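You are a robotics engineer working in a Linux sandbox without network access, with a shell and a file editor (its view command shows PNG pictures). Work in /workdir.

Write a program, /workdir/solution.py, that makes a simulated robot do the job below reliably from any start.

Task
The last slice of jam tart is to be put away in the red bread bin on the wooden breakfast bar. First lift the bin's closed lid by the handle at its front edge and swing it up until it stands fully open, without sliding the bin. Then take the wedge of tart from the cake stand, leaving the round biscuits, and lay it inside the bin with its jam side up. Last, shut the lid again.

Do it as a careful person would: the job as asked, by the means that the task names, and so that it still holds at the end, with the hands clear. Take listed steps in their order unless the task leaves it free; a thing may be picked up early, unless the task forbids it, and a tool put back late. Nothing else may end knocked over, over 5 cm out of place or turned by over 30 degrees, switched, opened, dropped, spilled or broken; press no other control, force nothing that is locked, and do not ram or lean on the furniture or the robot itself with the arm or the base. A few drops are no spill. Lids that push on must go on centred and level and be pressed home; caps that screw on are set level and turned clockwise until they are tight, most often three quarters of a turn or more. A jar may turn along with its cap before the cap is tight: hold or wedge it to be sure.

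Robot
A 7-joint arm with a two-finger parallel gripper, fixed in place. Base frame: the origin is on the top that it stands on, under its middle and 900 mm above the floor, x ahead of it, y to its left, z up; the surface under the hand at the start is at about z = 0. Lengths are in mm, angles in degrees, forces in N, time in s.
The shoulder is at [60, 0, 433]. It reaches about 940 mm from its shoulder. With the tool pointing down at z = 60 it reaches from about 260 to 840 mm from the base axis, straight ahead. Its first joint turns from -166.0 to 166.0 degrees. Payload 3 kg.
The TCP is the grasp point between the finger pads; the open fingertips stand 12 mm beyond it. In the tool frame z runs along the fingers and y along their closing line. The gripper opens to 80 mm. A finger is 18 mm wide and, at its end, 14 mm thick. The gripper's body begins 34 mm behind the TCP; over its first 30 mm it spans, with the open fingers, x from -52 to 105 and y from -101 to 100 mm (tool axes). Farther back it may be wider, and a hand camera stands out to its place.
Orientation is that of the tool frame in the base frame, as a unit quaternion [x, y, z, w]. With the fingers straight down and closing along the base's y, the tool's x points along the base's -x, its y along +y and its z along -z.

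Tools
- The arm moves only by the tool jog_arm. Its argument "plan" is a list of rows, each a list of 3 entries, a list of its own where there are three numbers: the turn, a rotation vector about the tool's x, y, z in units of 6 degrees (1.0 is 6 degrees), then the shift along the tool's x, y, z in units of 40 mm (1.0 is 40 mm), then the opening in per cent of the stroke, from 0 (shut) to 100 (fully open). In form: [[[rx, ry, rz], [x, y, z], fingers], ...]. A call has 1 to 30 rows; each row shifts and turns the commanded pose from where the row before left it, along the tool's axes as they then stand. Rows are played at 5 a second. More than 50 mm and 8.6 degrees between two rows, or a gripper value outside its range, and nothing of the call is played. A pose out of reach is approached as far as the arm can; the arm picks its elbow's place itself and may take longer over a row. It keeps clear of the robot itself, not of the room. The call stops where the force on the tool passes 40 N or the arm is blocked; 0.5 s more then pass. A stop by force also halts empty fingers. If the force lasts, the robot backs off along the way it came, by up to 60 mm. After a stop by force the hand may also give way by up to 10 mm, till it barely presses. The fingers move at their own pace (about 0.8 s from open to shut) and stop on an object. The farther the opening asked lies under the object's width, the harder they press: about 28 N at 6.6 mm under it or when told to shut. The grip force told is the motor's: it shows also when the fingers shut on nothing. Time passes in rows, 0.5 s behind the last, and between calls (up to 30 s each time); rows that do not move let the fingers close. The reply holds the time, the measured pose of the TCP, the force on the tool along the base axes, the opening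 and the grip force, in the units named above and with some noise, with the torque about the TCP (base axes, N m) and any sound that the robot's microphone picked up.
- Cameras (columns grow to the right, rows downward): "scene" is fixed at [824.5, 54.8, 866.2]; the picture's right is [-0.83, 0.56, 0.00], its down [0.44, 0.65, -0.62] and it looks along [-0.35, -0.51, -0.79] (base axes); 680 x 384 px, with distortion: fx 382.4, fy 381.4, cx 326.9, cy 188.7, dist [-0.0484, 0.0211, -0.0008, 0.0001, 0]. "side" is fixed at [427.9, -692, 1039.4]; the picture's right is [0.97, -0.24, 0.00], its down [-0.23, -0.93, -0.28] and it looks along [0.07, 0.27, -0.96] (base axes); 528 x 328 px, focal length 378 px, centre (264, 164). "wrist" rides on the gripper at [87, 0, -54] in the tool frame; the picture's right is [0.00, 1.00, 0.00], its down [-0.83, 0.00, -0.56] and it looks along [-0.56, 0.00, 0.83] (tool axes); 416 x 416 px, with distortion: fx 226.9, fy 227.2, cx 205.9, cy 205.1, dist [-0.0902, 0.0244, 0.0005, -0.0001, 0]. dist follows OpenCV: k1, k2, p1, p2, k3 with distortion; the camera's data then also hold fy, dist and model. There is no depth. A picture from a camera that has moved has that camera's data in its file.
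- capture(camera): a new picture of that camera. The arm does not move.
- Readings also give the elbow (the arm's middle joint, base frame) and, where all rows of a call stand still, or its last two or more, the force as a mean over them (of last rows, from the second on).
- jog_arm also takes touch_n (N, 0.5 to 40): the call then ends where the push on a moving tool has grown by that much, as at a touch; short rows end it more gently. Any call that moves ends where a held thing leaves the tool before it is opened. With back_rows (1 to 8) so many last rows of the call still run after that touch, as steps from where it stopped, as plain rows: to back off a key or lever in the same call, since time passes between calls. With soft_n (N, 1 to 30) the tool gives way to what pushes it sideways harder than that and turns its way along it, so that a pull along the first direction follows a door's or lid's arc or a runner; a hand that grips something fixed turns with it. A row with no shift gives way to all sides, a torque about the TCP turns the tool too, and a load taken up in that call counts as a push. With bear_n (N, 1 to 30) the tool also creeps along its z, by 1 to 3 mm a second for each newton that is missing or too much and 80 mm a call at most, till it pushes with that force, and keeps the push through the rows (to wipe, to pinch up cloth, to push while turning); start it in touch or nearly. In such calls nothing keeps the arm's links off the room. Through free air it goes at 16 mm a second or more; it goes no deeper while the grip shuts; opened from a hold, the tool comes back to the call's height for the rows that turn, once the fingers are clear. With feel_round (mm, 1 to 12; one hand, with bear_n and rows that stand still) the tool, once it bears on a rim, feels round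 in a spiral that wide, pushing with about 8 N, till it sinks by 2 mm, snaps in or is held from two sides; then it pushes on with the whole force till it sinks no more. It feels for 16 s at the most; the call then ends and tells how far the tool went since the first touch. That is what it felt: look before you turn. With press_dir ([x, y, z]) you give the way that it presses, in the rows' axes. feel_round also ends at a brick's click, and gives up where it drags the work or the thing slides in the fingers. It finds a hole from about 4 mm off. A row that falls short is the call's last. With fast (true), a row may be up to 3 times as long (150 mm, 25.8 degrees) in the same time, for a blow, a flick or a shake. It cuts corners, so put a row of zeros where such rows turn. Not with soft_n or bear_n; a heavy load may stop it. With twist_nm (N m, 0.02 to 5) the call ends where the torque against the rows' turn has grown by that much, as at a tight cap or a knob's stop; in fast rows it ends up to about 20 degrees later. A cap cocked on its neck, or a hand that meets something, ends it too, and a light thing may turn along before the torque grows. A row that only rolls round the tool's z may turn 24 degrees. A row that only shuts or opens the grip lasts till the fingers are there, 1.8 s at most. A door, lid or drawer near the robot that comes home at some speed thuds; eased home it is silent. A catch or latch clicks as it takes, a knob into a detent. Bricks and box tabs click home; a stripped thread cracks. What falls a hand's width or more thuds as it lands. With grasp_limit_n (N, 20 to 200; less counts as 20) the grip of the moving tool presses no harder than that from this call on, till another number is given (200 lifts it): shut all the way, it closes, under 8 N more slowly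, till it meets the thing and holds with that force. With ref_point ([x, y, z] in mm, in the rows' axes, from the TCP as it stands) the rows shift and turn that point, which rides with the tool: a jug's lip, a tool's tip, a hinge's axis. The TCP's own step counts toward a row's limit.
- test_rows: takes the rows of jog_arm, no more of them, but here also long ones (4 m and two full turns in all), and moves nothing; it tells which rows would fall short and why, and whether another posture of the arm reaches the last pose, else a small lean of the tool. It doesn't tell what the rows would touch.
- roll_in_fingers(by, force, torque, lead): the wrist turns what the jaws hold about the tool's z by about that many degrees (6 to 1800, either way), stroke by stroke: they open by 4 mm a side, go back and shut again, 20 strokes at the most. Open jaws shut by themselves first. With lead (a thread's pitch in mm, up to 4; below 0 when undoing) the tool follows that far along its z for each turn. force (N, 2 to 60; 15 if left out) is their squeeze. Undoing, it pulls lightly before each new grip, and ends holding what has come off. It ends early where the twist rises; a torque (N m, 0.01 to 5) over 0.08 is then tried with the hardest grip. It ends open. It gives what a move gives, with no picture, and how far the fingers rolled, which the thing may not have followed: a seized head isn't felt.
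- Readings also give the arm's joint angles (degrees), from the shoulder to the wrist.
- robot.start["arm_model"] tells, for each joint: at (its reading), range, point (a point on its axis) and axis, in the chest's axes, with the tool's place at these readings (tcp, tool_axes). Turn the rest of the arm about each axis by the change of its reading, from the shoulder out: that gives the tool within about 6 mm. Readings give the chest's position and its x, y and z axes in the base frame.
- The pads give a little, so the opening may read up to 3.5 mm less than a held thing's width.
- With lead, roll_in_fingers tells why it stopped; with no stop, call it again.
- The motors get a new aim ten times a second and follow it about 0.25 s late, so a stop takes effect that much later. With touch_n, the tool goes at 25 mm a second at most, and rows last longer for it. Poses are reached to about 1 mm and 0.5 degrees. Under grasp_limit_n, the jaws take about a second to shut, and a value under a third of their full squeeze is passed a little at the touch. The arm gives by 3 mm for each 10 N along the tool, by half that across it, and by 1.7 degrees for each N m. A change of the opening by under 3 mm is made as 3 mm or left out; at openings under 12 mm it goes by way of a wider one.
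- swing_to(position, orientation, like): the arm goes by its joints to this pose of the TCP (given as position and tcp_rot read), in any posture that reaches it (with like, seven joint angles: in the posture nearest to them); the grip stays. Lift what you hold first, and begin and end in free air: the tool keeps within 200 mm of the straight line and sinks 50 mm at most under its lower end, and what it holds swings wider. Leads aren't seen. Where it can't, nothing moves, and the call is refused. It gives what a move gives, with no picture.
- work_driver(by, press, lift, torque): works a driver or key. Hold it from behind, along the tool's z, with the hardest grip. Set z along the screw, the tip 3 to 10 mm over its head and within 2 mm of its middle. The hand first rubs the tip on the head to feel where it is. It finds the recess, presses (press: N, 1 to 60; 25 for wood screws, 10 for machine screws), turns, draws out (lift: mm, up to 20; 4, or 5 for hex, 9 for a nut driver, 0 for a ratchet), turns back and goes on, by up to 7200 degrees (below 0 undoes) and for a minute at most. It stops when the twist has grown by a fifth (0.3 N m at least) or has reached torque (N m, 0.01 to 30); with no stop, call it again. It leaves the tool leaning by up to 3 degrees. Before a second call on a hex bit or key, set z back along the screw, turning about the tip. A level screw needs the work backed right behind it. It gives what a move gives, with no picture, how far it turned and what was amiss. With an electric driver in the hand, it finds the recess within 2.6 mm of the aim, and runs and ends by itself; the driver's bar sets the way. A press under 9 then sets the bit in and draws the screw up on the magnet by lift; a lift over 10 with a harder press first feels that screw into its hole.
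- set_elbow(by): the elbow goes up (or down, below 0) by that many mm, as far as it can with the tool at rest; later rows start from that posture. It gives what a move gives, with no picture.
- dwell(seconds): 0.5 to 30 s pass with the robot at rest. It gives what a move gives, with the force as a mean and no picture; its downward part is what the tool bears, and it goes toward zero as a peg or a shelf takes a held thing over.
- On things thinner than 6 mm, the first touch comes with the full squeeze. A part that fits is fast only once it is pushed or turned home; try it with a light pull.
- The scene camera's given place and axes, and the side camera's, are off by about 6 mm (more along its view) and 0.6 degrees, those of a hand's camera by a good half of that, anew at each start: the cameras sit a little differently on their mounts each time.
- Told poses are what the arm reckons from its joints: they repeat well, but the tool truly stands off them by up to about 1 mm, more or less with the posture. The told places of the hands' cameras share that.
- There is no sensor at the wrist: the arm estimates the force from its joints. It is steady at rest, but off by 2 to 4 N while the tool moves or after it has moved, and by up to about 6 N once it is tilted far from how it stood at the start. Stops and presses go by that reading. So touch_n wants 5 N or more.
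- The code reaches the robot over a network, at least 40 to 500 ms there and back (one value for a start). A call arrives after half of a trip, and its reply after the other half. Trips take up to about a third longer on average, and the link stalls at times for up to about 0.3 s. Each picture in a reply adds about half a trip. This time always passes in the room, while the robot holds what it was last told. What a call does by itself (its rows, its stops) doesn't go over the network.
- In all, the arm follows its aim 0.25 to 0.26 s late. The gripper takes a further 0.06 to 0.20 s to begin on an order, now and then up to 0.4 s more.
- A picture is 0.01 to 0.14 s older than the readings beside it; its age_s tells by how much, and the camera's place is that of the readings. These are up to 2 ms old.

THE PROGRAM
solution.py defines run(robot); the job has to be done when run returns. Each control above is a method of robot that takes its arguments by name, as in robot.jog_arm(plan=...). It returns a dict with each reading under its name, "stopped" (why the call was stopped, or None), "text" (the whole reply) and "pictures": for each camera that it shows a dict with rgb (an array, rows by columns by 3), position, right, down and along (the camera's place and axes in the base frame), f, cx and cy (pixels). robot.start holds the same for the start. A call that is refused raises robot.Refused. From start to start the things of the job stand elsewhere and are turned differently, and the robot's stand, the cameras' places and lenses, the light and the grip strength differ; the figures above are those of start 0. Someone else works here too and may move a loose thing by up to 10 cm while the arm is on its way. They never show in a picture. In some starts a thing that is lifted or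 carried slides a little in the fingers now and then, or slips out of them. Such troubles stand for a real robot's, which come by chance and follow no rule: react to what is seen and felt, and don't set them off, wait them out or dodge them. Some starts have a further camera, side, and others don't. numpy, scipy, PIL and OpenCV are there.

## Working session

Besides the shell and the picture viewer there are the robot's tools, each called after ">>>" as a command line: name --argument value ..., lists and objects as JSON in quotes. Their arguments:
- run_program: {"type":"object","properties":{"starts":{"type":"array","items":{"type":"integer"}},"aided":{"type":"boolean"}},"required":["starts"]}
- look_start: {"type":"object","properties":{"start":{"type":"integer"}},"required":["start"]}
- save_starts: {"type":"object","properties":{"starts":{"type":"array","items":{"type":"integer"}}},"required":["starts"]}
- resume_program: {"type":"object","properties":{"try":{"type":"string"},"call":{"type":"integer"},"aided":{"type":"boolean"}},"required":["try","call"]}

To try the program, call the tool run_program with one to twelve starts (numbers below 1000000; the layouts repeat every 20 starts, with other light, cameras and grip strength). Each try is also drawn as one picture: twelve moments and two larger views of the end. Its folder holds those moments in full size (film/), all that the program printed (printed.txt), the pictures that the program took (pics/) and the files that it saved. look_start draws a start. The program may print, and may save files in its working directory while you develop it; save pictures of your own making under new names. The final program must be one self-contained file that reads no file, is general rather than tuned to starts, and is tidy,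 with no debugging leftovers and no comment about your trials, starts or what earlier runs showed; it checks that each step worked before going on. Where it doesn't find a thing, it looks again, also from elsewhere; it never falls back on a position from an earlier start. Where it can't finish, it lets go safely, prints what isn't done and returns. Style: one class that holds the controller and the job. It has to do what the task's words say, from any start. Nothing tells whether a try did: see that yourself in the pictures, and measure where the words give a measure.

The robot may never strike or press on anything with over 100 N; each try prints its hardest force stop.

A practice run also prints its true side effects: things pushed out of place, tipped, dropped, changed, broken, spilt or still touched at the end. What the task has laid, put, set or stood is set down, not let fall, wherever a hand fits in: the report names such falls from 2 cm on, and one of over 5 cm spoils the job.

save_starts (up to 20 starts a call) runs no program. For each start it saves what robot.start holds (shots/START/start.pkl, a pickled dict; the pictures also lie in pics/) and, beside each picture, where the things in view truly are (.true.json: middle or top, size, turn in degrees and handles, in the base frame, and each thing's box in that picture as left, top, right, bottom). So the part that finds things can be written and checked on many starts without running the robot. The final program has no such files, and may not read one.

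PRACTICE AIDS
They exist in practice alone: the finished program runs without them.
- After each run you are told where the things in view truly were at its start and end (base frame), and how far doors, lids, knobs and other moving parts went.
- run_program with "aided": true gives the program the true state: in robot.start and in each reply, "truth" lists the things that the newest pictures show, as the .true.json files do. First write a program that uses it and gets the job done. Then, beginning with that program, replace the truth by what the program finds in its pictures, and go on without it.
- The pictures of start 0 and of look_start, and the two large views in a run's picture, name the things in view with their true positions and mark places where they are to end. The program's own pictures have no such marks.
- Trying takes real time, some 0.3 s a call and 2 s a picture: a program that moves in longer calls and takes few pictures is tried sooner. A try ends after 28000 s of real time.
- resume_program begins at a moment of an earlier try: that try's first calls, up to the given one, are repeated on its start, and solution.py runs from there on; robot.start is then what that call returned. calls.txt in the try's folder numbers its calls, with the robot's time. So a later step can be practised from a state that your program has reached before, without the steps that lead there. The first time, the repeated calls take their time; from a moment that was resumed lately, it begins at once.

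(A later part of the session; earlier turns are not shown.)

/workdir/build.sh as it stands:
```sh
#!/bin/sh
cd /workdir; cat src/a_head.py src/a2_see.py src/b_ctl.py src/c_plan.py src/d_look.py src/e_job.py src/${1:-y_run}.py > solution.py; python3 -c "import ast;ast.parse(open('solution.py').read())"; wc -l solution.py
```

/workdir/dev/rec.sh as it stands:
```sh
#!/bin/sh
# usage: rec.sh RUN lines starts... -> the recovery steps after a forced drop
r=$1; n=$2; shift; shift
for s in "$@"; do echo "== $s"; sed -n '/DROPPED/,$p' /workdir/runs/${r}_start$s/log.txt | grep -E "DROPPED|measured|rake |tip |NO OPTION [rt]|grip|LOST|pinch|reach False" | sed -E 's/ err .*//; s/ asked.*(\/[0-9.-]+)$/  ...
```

>>> run_program --starts '[1,3,6,9,14,19]' --aided true

```text
start 1: the program ran to its end; ended at 767 s after 510 calls; force stops 0; side effects: tart slice broken; picture: runs/085_start1/film.png
truly, at the start (base frame, mm): bread bin lid middle [499.0, 530.0, 136.0], turned to -0.0 degrees (shut 0.0, open 78.0); jam tart slice middle [854.0, 146.0, 109.0], turned -35.0 degrees; bread bin middle [546.0, 576.0, 113.0], turned -46.0 degrees; nutcracker lever middle [-51.0, 367.0, 180.0], turned to 0.1 degrees (shut 0.0, open 55.0); walnut middle [149.0, 191.0, 21.0], turned 172.0 degrees; walnut middle [194.0, 199.0, 21.0], turned 48.0 degrees; lever nutcracker middle [-31.0, 335.0, 39.0], turned 33.0 degrees; walnut middle [169.0, 168.0, 21.0], turned -45.0 degrees; nut dish middle [163.0, 173.0, 14.0], turned -47.0 degrees; walnut middle [144.0, 144.0, 19.0], turned -153.0 degrees; walnut middle [185.0, 140.0, 20.0], turned -48.0 degrees
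truly, at the end (base frame, mm): bread bin lid middle [635.0, 664.0, 160.0], turned to 78.0 degrees (shut 0.0, open 78.0); jam tart slice middle [739.0, 216.0, 29.0], turned -17.0 degrees; bread bin top [553.0, 583.0, 30.0], turned -46.0 degrees; bread bin middle [546.0, 576.0, 113.0], turned -46.0 degrees; dipped biscuit middle [839.0, 239.0, 106.0], turned -67.0 degrees; dipped biscuit middle [871.0, 241.0, 117.0], turned -66.0 degrees; cake stand middle [874.0, 189.0, 63.0], turned -48.0 degrees; chocolate chip biscuit middle [888.0, 204.0, 106.0], turned -67.0 degrees; cocoa biscuit middle [948.0, 189.0, 106.0], turned -68.0 degrees; hard cheese piece middle [636.0, -24.0, 25.0], turned -35.0 degrees; calculator divide key middle [482.0, 75.0, 16.0], slid to -0.0 (shut 0.0, open 3.0); calculator key 9 middle [464.0, 90.0, 16.0], slid to -0.0 (shut 0.0, open 3.0); hard cheese piece middle [642.0, -76.0, 25.0], turned -35.0 degrees; hard cheese piece middle [694.0, -88.0, 25.0], turned -37.0 degrees; calculator key 8 middle [445.0, 105.0, 16.0], slid to -0.0 (shut 0.0, open 3.0); calculator times key middle [467.0, 56.0, 16.0], slid to -0.0 (shut 0.0, open 3.0)
truly, parts that move: bread bin lid turns from 0 (shut) to 78 (open) degrees: -0 at the start, -0 to 78 on the way, 78 at the end; nutcracker lever turns from 0 (shut) to 55 (open) degrees: 0.1 at the start, 0.1 to 0.1 on the way, 0.1 at the end; calculator key 7 slides from 0 (shut) to 3 (open) mm: -0 at the start, -0 to -0 on the way, -0 at the end; calculator key 4 slides from 0 (shut) to 3 (open) mm: -0 at the start, -0 to -0 on the way, -0 at the end; calculator key 8 slides from 0 (shut) to 3 (open) mm: -0 at the start, -0 to -0 on the way, -0 at the end; calculator key 1 slides from 0 (shut) to 3 (open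) mm: -0 at the start, -0 to -0 on the way, -0 at the end; calculator key 5 slides from 0 (shut) to 3 (open) mm: -0 at the start, -0 to -0 on the way, -0 at the end; calculator key 9 slides from 0 (shut) to 3 (open) mm: -0 at the start, -0 to -0 on the way, -0 at the end
Not done: lay the tart in the bin, shut the lid (the tart could not be laid in with its jam side up).

start 3: the program ran to its end; ended at 183 s after 119 calls; force stops 0; side effects: none; picture: runs/085_start3/film.png
truly, at the start (base frame, mm): bread bin lid middle [371.0, 611.0, 136.0], turned to -0.0 degrees (shut 0.0, open 78.0); jam tart slice middle [706.0, 292.0, 109.0], turned -34.0 degrees; bread bin middle [409.0, 665.0, 113.0], turned -35.0 degrees; calculator key 7 middle [370.0, 162.0, 16.0], slid to -0.0 (shut 0.0, open 3.0); calculator key 4 middle [355.0, 143.0, 16.0], slid to -0.0 (shut 0.0, open 3.0); calculator key 8 middle [389.0, 148.0, 16.0], slid to -0.0 (shut 0.0, open 3.0); walnut middle [135.0, 233.0, 21.0], turned 49.0 degrees; calculator key 1 middle [340.0, 124.0, 16.0], slid to -0.0 (shut 0.0, open 3.0); calculator key 5 middle [374.0, 128.0, 16.0], slid to -0.0 (shut 0.0, open 3.0); calculator clear key middle [325.0, 104.0, 16.0], slid to -0.0 (shut 0.0, open 3.0); calculator key 9 middle [408.0, 133.0, 16.0], slid to -0.0 (shut 0.0, open 3.0); calculator key 2 middle [359.0, 109.0, 16.0], slid to -0.0 (shut 0.0, open 3.0); calculator key 6 middle [393.0, 114.0, 16.0], slid to -0.0 (shut 0.0, open 3.0); calculator middle [390.0, 129.0, 7.0], turned -38.0 degrees; walnut middle [128.0, 174.0, 20.0], turned -46.0 degrees; calculator key 0 middle [344.0, 89.0, 16.0], slid to -0.0 (shut 0.0, open 3.0)
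truly, at the end (base frame, mm): bread bin lid middle [371.0, 610.0, 136.0], turned to -0.0 degrees (shut 0.0, open 78.0); jam tart slice middle [452.0, 610.0, 39.0], turned -122.0 degrees; bread bin middle [409.0, 665.0, 113.0], turned -35.0 degrees
truly, parts that move: bread bin lid turns from 0 (shut) to 78 (open) degrees: -0 at the start, -0 to 78 on the way, -0 at the end; calculator key 7 slides from 0 (shut) to 3 (open) mm: -0 at the start, -0 to -0 on the way, -0 at the end; calculator key 4 slides from 0 (shut) to 3 (open) mm: -0 at the start, -0 to -0 on the way, -0 at the end; calculator key 8 slides from 0 (shut) to 3 (open) mm: -0 at the start, -0 to -0 on the way, -0 at the end; calculator key 1 slides from 0 (shut) to 3 (open) mm: -0 at the start, -0 to -0 on the way, -0 at the end; calculator key 5 slides from 0 (shut) to 3 (open) mm: -0 at the start, -0 to -0 on the way, -0 at the end; calculator clear key slides from 0 (shut) to 3 (open) mm: -0 at the start, -0 to -0 on the way, -0 at the end; calculator key 9 slides from 0 (shut) to 3 (open) mm: -0 at the start, -0 to -0 on the way, -0 at the end
Done: the tart lies in the bin and the lid is shut.

start 6: the program ran to its end; ended at 199 s after 133 calls; force stops 0; side effects: none; picture: runs/085_start6/film.png
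truly, at the start (base frame, mm): bread bin lid middle [275.0, -216.0, 136.0], turned to -0.0 degrees (shut 0.0, open 78.0); jam tart slice middle [288.0, -676.0, 109.0], turned -73.0 degrees; bread bin middle [342.0, -210.0, 113.0], turned -85.0 degrees
truly, at the end (base frame, mm): bread bin lid middle [275.0, -216.0, 136.0], turned to -0.0 degrees (shut 0.0, open 78.0); jam tart slice middle [278.0, -216.0, 39.0], turned -23.0 degrees; bread bin middle [341.0, -210.0, 113.0], turned -85.0 degrees
truly, parts that move: bread bin lid turns from 0 (shut) to 78 (open) degrees: -0 at the start, -0 to 78 on the way, -0 at the end; calculator divide key slides from 0 (shut) to 3 (open) mm: -0 at the start, -0 to -0 on the way, -0 at the end; calculator key 9 slides from 0 (shut) to 3 (open) mm: -0 at the start, -0 to -0 on the way, -0 at the end; calculator key 8 slides from 0 (shut) to 3 (open) mm: -0 at the start, -0 to -0 on the way, -0 at the end; calculator times key slides from 0 (shut) to 3 (open) mm: -0 at the start, -0 to -0 on the way, -0 at the end; calculator key 7 slides from 0 (shut) to 3 (open) mm: -0 at the start, -0 to -0 on the way, -0 at the end; calculator key 6 slides from 0 (shut) to 3 (open) mm: -0 at the start, -0 to -0 on the way, -0 at the end
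Done: the tart lies in the bin and the lid is shut.

start 9: the program ran to its end; ended at 180 s after 116 calls; force stops 0; side effects: none; picture: runs/085_start9/film.png
truly, at the start (base frame, mm): bread bin lid middle [350.0, 624.0, 136.0], turned to -0.0 degrees (shut 0.0, open 78.0); jam tart slice middle [674.0, 341.0, 109.0], turned -33.0 degrees; bread bin middle [395.0, 673.0, 113.0], turned -43.0 degrees; calculator key 7 middle [397.0, 150.0, 16.0], slid to -0.0 (shut 0.0, open 3.0); calculator key 8 middle [416.0, 136.0, 16.0], slid to -0.0 (shut 0.0, open 3.0); calculator key 9 middle [435.0, 121.0, 16.0], slid to -0.0 (shut 0.0, open 3.0); grater presser middle [436.0, -124.0, 196.0], turned to -0.0 degrees (shut 0.0, open 120.0); calculator key 4 middle [382.0, 131.0, 16.0], slid to -0.0 (shut 0.0, open 3.0); calculator divide key middle [454.0, 106.0, 16.0], slid to -0.0 (shut 0.0, open 3.0); calculator key 5 middle [401.0, 116.0, 16.0], slid to -0.0 (shut 0.0, open 3.0); calculator key 6 middle [420.0, 102.0, 16.0], slid to -0.0 (shut 0.0, open 3.0); calculator times key middle [440.0, 87.0, 16.0], slid to -0.0 (shut 0.0, open 3.0); calculator key 1 middle [367.0, 111.0, 16.0], slid to -0.0 (shut 0.0, open 3.0); calculator key 2 middle [387.0, 97.0, 16.0], slid to -0.0 (shut 0.0, open 3.0); calculator middle [417.0, 117.0, 7.0], turned -37.0 degrees; calculator key 3 middle [406.0, 82.0, 16.0], slid to -0.0 (shut 0.0, open 3.0)
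truly, at the end (base frame, mm): bread bin lid middle [350.0, 624.0, 136.0], turned to -0.0 degrees (shut 0.0, open 78.0); jam tart slice middle [365.0, 641.0, 39.0], turned -130.0 degrees; bread bin middle [396.0, 673.0, 113.0], turned -43.0 degrees
truly, parts that move: bread bin lid turns from 0 (shut) to 78 (open) degrees: -0 at the start, -0 to 78 on the way, -0 at the end; calculator key 7 slides from 0 (shut) to 3 (open) mm: -0 at the start, -0 to -0 on the way, -0 at the end; calculator key 8 slides from 0 (shut) to 3 (open) mm: -0 at the start, -0 to -0 on the way, -0 at the end; calculator key 9 slides from 0 (shut) to 3 (open) mm: -0 at the start, -0 to -0 on the way, -0 at the end; grater presser turns from 0 (shut) to 120 (open) degrees: -0 at the start, -0 to -0 on the way, -0 at the end; calculator key 4 slides from 0 (shut) to 3 (open) mm: -0 at the start, -0 to -0 on the way, -0 at the end; calculator divide key slides from 0 (shut) to 3 (open) mm: -0 at the start, -0 to -0 on the way, -0 at the end; calculator key 5 slides from 0 (shut) to 3 (open) mm: -0 at the start, -0 to -0 on the way, -0 at the end
Done: the tart lies in the bin and the lid is shut.

start 14: the program ran to its end; ended at 792 s after 571 calls; force stops 0; side effects: tart slice tipped; picture: runs/085_start14/film.png
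truly, at the start (base frame, mm): bread bin lid middle [481.0, 529.0, 136.0], turned to -0.0 degrees (shut 0.0, open 78.0); jam tart slice middle [768.0, 245.0, 109.0], turned -30.0 degrees; bread bin middle [531.0, 572.0, 113.0], turned -49.0 degrees; grater presser middle [407.0, -98.0, 196.0], turned to -0.0 degrees (shut 0.0, open 120.0); grater crank middle [399.0, -83.0, 121.0], turned to -0.0 degrees (shut 0.0, open 360.0); calculator divide key middle [411.0, 133.0, 16.0], slid to -0.0 (shut 0.0, open 3.0); calculator times key middle [397.0, 113.0, 16.0], slid to -0.0 (shut 0.0, open 3.0); hard cheese piece middle [573.0, 50.0, 25.0], turned -30.0 degrees; calculator minus key middle [384.0, 92.0, 16.0], slid to -0.0 (shut 0.0, open 3.0); calculator key 9 middle [391.0, 146.0, 16.0], slid to -0.0 (shut 0.0, open 3.0); calculator key 6 middle [378.0, 126.0, 16.0], slid to -0.0 (shut 0.0, open 3.0); calculator plus key middle [370.0, 72.0, 16.0], slid to -0.0 (shut 0.0, open 3.0); calculator key 3 middle [364.0, 106.0, 16.0], slid to -0.0 (shut 0.0, open 3.0); calculator key 8 middle [371.0, 160.0, 16.0], slid to -0.0 (shut 0.0, open 3.0); calculator key 5 middle [358.0, 139.0, 16.0], slid to -0.0 (shut 0.0, open 3.0); calculator equals key middle [350.0, 85.0, 16.0], slid to -0.0 (shut 0.0, open 3.0)
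truly, at the end (base frame, mm): bread bin lid middle [626.0, 653.0, 160.0], turned to 78.0 degrees (shut 0.0, open 78.0); jam tart slice middle [448.0, 452.0, 29.0], turned 143.0 degrees; bread bin top [538.0, 578.0, 30.0], turned -49.0 degrees; bread bin middle [531.0, 572.0, 113.0], turned -49.0 degrees; calculator key 7 middle [351.0, 173.0, 16.0], slid to -0.0 (shut 0.0, open 3.0); calculator key 8 middle [371.0, 160.0, 16.0], slid to -0.0 (shut 0.0, open 3.0); calculator key 9 middle [391.0, 146.0, 16.0], slid to -0.0 (shut 0.0, open 3.0); calculator key 4 middle [338.0, 153.0, 16.0], slid to -0.0 (shut 0.0, open 3.0); dipped biscuit middle [744.0, 337.0, 106.0], turned -62.0 degrees; calculator divide key middle [411.0, 133.0, 16.0], slid to -0.0 (shut 0.0, open 3.0); calculator middle [373.0, 141.0, 7.0], turned -34.0 degrees; calculator key 5 middle [358.0, 139.0, 16.0], slid to -0.0 (shut 0.0, open 3.0); calculator key 6 middle [378.0, 126.0, 16.0], slid to -0.0 (shut 0.0, open 3.0); calculator key 1 middle [324.0, 133.0, 16.0], slid to -0.0 (shut 0.0, open 3.0); calculator times key middle [397.0, 113.0, 16.0], slid to -0.0 (shut 0.0, open 3.0); calculator key 2 middle [344.0, 119.0, 16.0], slid to -0.0 (shut 0.0, open 3.0)
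truly, parts that move: bread bin lid turns from 0 (shut) to 78 (open) degrees: -0 at the start, -0 to 78 on the way, 78 at the end; grater presser turns from 0 (shut) to 120 (open) degrees: -0 at the start, -0 to -0 on the way, -0 at the end; grater crank turns from 0 (shut) to 360 (open) degrees: -0 at the start, -0 to -0 on the way, -0 at the end; calculator divide key slides from 0 (shut) to 3 (open) mm: -0 at the start, -0 to -0 on the way, -0 at the end; calculator times key slides from 0 (shut) to 3 (open) mm: -0 at the start, -0 to -0 on the way, -0 at the end; calculator minus key slides from 0 (shut) to 3 (open) mm: -0 at the start, -0 to -0 on the way, -0 at the end; calculator key 9 slides from 0 (shut) to 3 (open) mm: -0 at the start, -0 to -0 on the way, -0 at the end; calculator key 6 slides from 0 (shut) to 3 (open) mm: -0 at the start, -0 to -0 on the way, -0 at the end
Not done: lay the tart in the bin, shut the lid (the tart could not be laid in with its jam side up).

start 19: the program ran to its end; ended at 209 s after 121 calls; force stops 0; side effects: none; picture: runs/085_start19/film.png
truly, at the start (base frame, mm): bread bin lid middle [277.0, -325.0, 136.0], turned to -0.0 degrees (shut 0.0, open 78.0); jam tart slice middle [259.0, -713.0, 109.0], turned -74.0 degrees; bread bin middle [343.0, -320.0, 113.0], turned -86.0 degrees; grater presser middle [-203.0, -738.0, 196.0], turned to -0.0 degrees (shut 0.0, open 120.0); calculator key 7 middle [-57.0, -504.0, 16.0], slid to -0.0 (shut 0.0, open 3.0); calculator key 4 middle [-80.0, -509.0, 16.0], slid to -0.0 (shut 0.0, open 3.0); calculator key 1 middle [-104.0, -514.0, 16.0], slid to -0.0 (shut 0.0, open 3.0); calculator clear key middle [-128.0, -520.0, 16.0], slid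 to -0.0 (shut 0.0, open 3.0); calculator key 8 middle [-51.0, -527.0, 16.0], slid to -0.0 (shut 0.0, open 3.0); calculator key 5 middle [-75.0, -532.0, 16.0], slid to -0.0 (shut 0.0, open 3.0); calculator key 2 middle [-99.0, -538.0, 16.0], slid to -0.0 (shut 0.0, open 3.0); calculator key 0 middle [-123.0, -543.0, 16.0], slid to -0.0 (shut 0.0, open 3.0); walnut middle [-192.0, -298.0, 21.0], turned 10.0 degrees; calculator key 9 middle [-46.0, -551.0, 16.0], slid to -0.0 (shut 0.0, open 3.0); calculator key 6 middle [-70.0, -556.0, 16.0], slid to -0.0 (shut 0.0, open 3.0); calculator key 3 middle [-94.0, -561.0, 16.0], slid to -0.0 (shut 0.0, open 3.0)
truly, at the end (base frame, mm): bread bin lid middle [277.0, -324.0, 136.0], turned to -0.0 degrees (shut 0.0, open 78.0); bread bin middle [343.0, -319.0, 113.0], turned -86.0 degrees
truly, parts that move: bread bin lid turns from 0 (shut) to 78 (open) degrees: -0 at the start, -0 to 78 on the way, -0 at the end; grater presser turns from 0 (shut) to 120 (open) degrees: -0 at the start, -0 to -0 on the way, -0 at the end; calculator key 7 slides from 0 (shut) to 3 (open) mm: -0 at the start, -0 to -0 on the way, -0 at the end; calculator key 4 slides from 0 (shut) to 3 (open) mm: -0 at the start, -0 to -0 on the way, -0 at the end; calculator key 1 slides from 0 (shut) to 3 (open) mm: -0 at the start, -0 to -0 on the way, -0 at the end; calculator clear key slides from 0 (shut) to 3 (open) mm: -0 at the start, -0 to -0 on the way, -0 at the end; calculator key 8 slides from 0 (shut) to 3 (open) mm: -0 at the start, -0 to -0 on the way, -0 at the end; calculator key 5 slides from 0 (shut) to 3 (open) mm: -0 at the start, -0 to -0 on the way, -0 at the end
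Done: the tart lies in the bin and the lid is shut.
```

```bash
cd /workdir && ./build.sh; dev/rec.sh 085 40 1 14; dev/rec.sh 085 3 3 6 9 19
```

```text
1694 solution.py
== 1
96 DROPPED 198 [212 355 134.6] stand [ 83 506 100 ]
112 measured True [208 348 20 ] head 110 up [0 0.] true tilt 0
116 grip 1 12 [ 40 105 290 56 0.]
138 pinch True W 40 /0.5
144 LOST at [677 212 59.7]
149 LOST at [677 212 59.7]
165 measured True [211 347 20 ] head 119 up [0 0.] true tilt 0
169 grip 1 12 [ 31 105 290 56 0.]
171 reach False
190 measured True [164 392 20 ] head 119 up [0 0.] true tilt 0
203 rake drag [172 378 37.4] [245 325 37.4] lean 44 room 7.0
237 pinch False W 33 /0.1
258 measured True [163 393 20 ] head 119 up [0 0.] true tilt 0
272 rake drag [171 379 37.4] [243 325 37.4] lean 44 room 7.0
307 pinch False W 33 /0.1
328 measured True [163 392 20 ] head 118 up [0 0.] true tilt 0
340 rake drag [170 378 37.4] [243 324 37.4] lean 44 room 7.0
375 pinch False W 33 /0.1
396 measured True [162 392 20 ] head 118 up [0 0.] true tilt 0
409 rake drag [169 378 37.4] [242 324 37.4] lean 44 room 7.0
444 pinch False W 33 /0.0
464 measured True [161 391 20 ] head 118 up [0 0.] true tilt 0
478 rake drag [169 377 37.4] [240 322 37.4] lean 44 room 7.0
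512 pinch False W 33 /0.2
533 measured True [160 391 20 ] head 117 up [0 0.] true tilt 0
544 rake drag [167 377 37.4] [239 322 37.4] lean 44 room 7.0
579 pinch False W 33 /0.0
600 measured True [159 391 20 ] head 117 up [0 0.] true tilt 0
611 rake drag [166 376 37.4] [237 320 37.4] lean 44 room 7.0
630 measured True [159 391 20 ] head 117 up [0 0.] true tilt 0
642 rake drag [166 377 37.4] [237 321 37.4] lean 44 room 7.0
658 measured True [159 391 20 ] head 117 up [0 0.] true tilt 0
669 rake drag [167 376 37.4] [237 321 37.4] lean 44 room 7.0
688 measured True [159 391 20 ] head 117 up [0 0.] true tilt 0
700 rake drag [166 376 37.4] [237 321 37.4] lean 44 room 6.0
718 measured True [159 391 20 ] head 117 up [0 0.] true tilt 0
730 rake drag [167 376 37.4] [237 320 37.4] lean 44 room 7.0
766 measured True [159 391 20 ] head 117 up [0 0.] true tilt 0
== 14
85 DROPPED 208 [220 271 134.5] stand [ 39 378 100 ]
102 measured True [285 297 0 ] head 114 up [0 0.] true tilt 180
112 grip -1 0 [-159 143 290 56 0.]
125 pinch True W 40 /1.3
136 LOST at [517 217 65.1]
141 LOST at [517 217 65.1]
154 measured True [289 257 0 ] head 78 up [0 0.] true tilt 180
162 grip -1 0 [-123 143 290 56 0.]
175 pinch True W 40 /1.0
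196 LOST at [412 442 68.7]
200 LOST at [412 442 68.7]
219 measured True [262 36 4.7] head -42 up [-4 -7.7] true tilt 173
223 grip -1 0 [ 12 140 245 56 0.]
236 pinch True W 39 /1.4
244 LOST at [387 400 60.1]
249 LOST at [387 400 60.1]
265 measured True [263 35 3.9] head -44 up [-4 -6.4] true tilt 173
269 grip -1 0 [ -1 143 245 56 0.]
283 pinch True W 39 /0.8
312 measured True [144 -1 30 ] head -46 up [0 0.] true tilt 180
318 grip 1 -52 -1
332 pinch True W 46 /2.0
339 LOST at [457 504 92.6]
358 measured True [140 5 30 ] head -44 up [0 0.] true tilt 180
364 grip 1 -52 -1
378 pinch True W 47 /2.2
407 LOST at [485 502 117.4]
426 measured True [129 32 30 ] head 139 up [0 0.] true tilt 180
426 NO OPTION turn_tart
436 grip -1 12 [-154 136 245 56 0.]
451 pinch True W 39 /1.1
459 LOST at [445 463 69.8]
464 LOST at [445 463 69.8]
485 measured True [163 27 30 ] head 139 up [0 0.] true tilt 180
485 NO OPTION turn_tart
489 grip 1 0 [176 143 290 56 0.]
511 pinch True W 39 /1.3
524 LOST at [459 420 69.6]
529 LOST at [459 420 69.6]
547 measured False [207 -48 20 ] head -178 up [0 0.] true tilt 172
== 3
76 DROPPED 226 [267 266 135.2] stand [133 447 100 ]
93 measured True [302 220 0 ] head 33 up [0 0.] true tilt 0
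101 grip -1 -12 [-33 85 290 56 0.]
== 6
81 DROPPED 329 [266 156 119.3] stand [ 92 440 100 ]
97 measured True [281 286 3.9] head 114 up [ 4 14.2] true tilt 14
105 grip -1 12 [ 36 105 290 56 0.]
== 9
80 DROPPED 363 [268 126 105.5] stand [ 52 411 100 ]
95 measured True [256 120 0 ] head 33 up [0 0.] true tilt 0
101 grip -1 -12 [-33 85 245 56 0.]
== 19
96 DROPPED 310 [251 93 94.9] stand [110 369 100 ]
113 measured True [309 86 0 ] head -155 up [0 0.] true tilt 0
120 grip 1 12 [ 5 105 290 56 0.]
```

```bash
cd /workdir && ls && wc -l src/* && cat build.sh buildr.sh && ls runs | tail -8 && ls bak
```

```text
bak
build.sh
buildr.sh
buildx.sh
dev
pics
runs
shots
solution.py
src
start0
   424 src/a2_see.py
   384 src/a_head.py
   122 src/b_ctl.py
   292 src/c_plan.py
   185 src/d_look.py
   283 src/e_job.py
     5 src/r1.py
     4 src/r10.py
     4 src/r11.py
    10 src/r12.py
    15 src/r13.py
    16 src/r14.py
    18 src/r2.py
    16 src/r3.py
    21 src/r4.py
     7 src/r5.py
     7 src/r6.py
    14 src/r7.py
    14 src/r8.py
    15 src/r9.py
    11 src/x1.py
    21 src/x2.py
    15 src/x3.py
    13 src/x4.py
    19 src/x5.py
    18 src/x6.py
    23 src/x7.py
    27 src/x_base.py
     4 src/y_run.py
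   101 src/z_dev.py
    16 src/z_res.py
  2124 total
#!/bin/sh
cd /workdir; cat src/a_head.py src/a2_see.py src/b_ctl.py src/c_plan.py src/d_look.py src/e_job.py src/${1:-y_run}.py > solution.py; python3 -c "import ast;ast.parse(open('solution.py').read())"; wc -l solution.py
#!/bin/sh
cd /workdir && cat src/a_head.py src/a2_see.py src/b_ctl.py src/c_plan.py src/d_look.py src/e_job.py src/z_dev.py src/z_res.py src/$1.py > solution.py
084_start17
084_start2
085_start1
085_start14
085_start19
085_start3
085_start6
085_start9
src_029
src_033
src_038
src_040
src_048
src_056
src_062
src_068
src_077
src_081_pull
src_082
src_084
```

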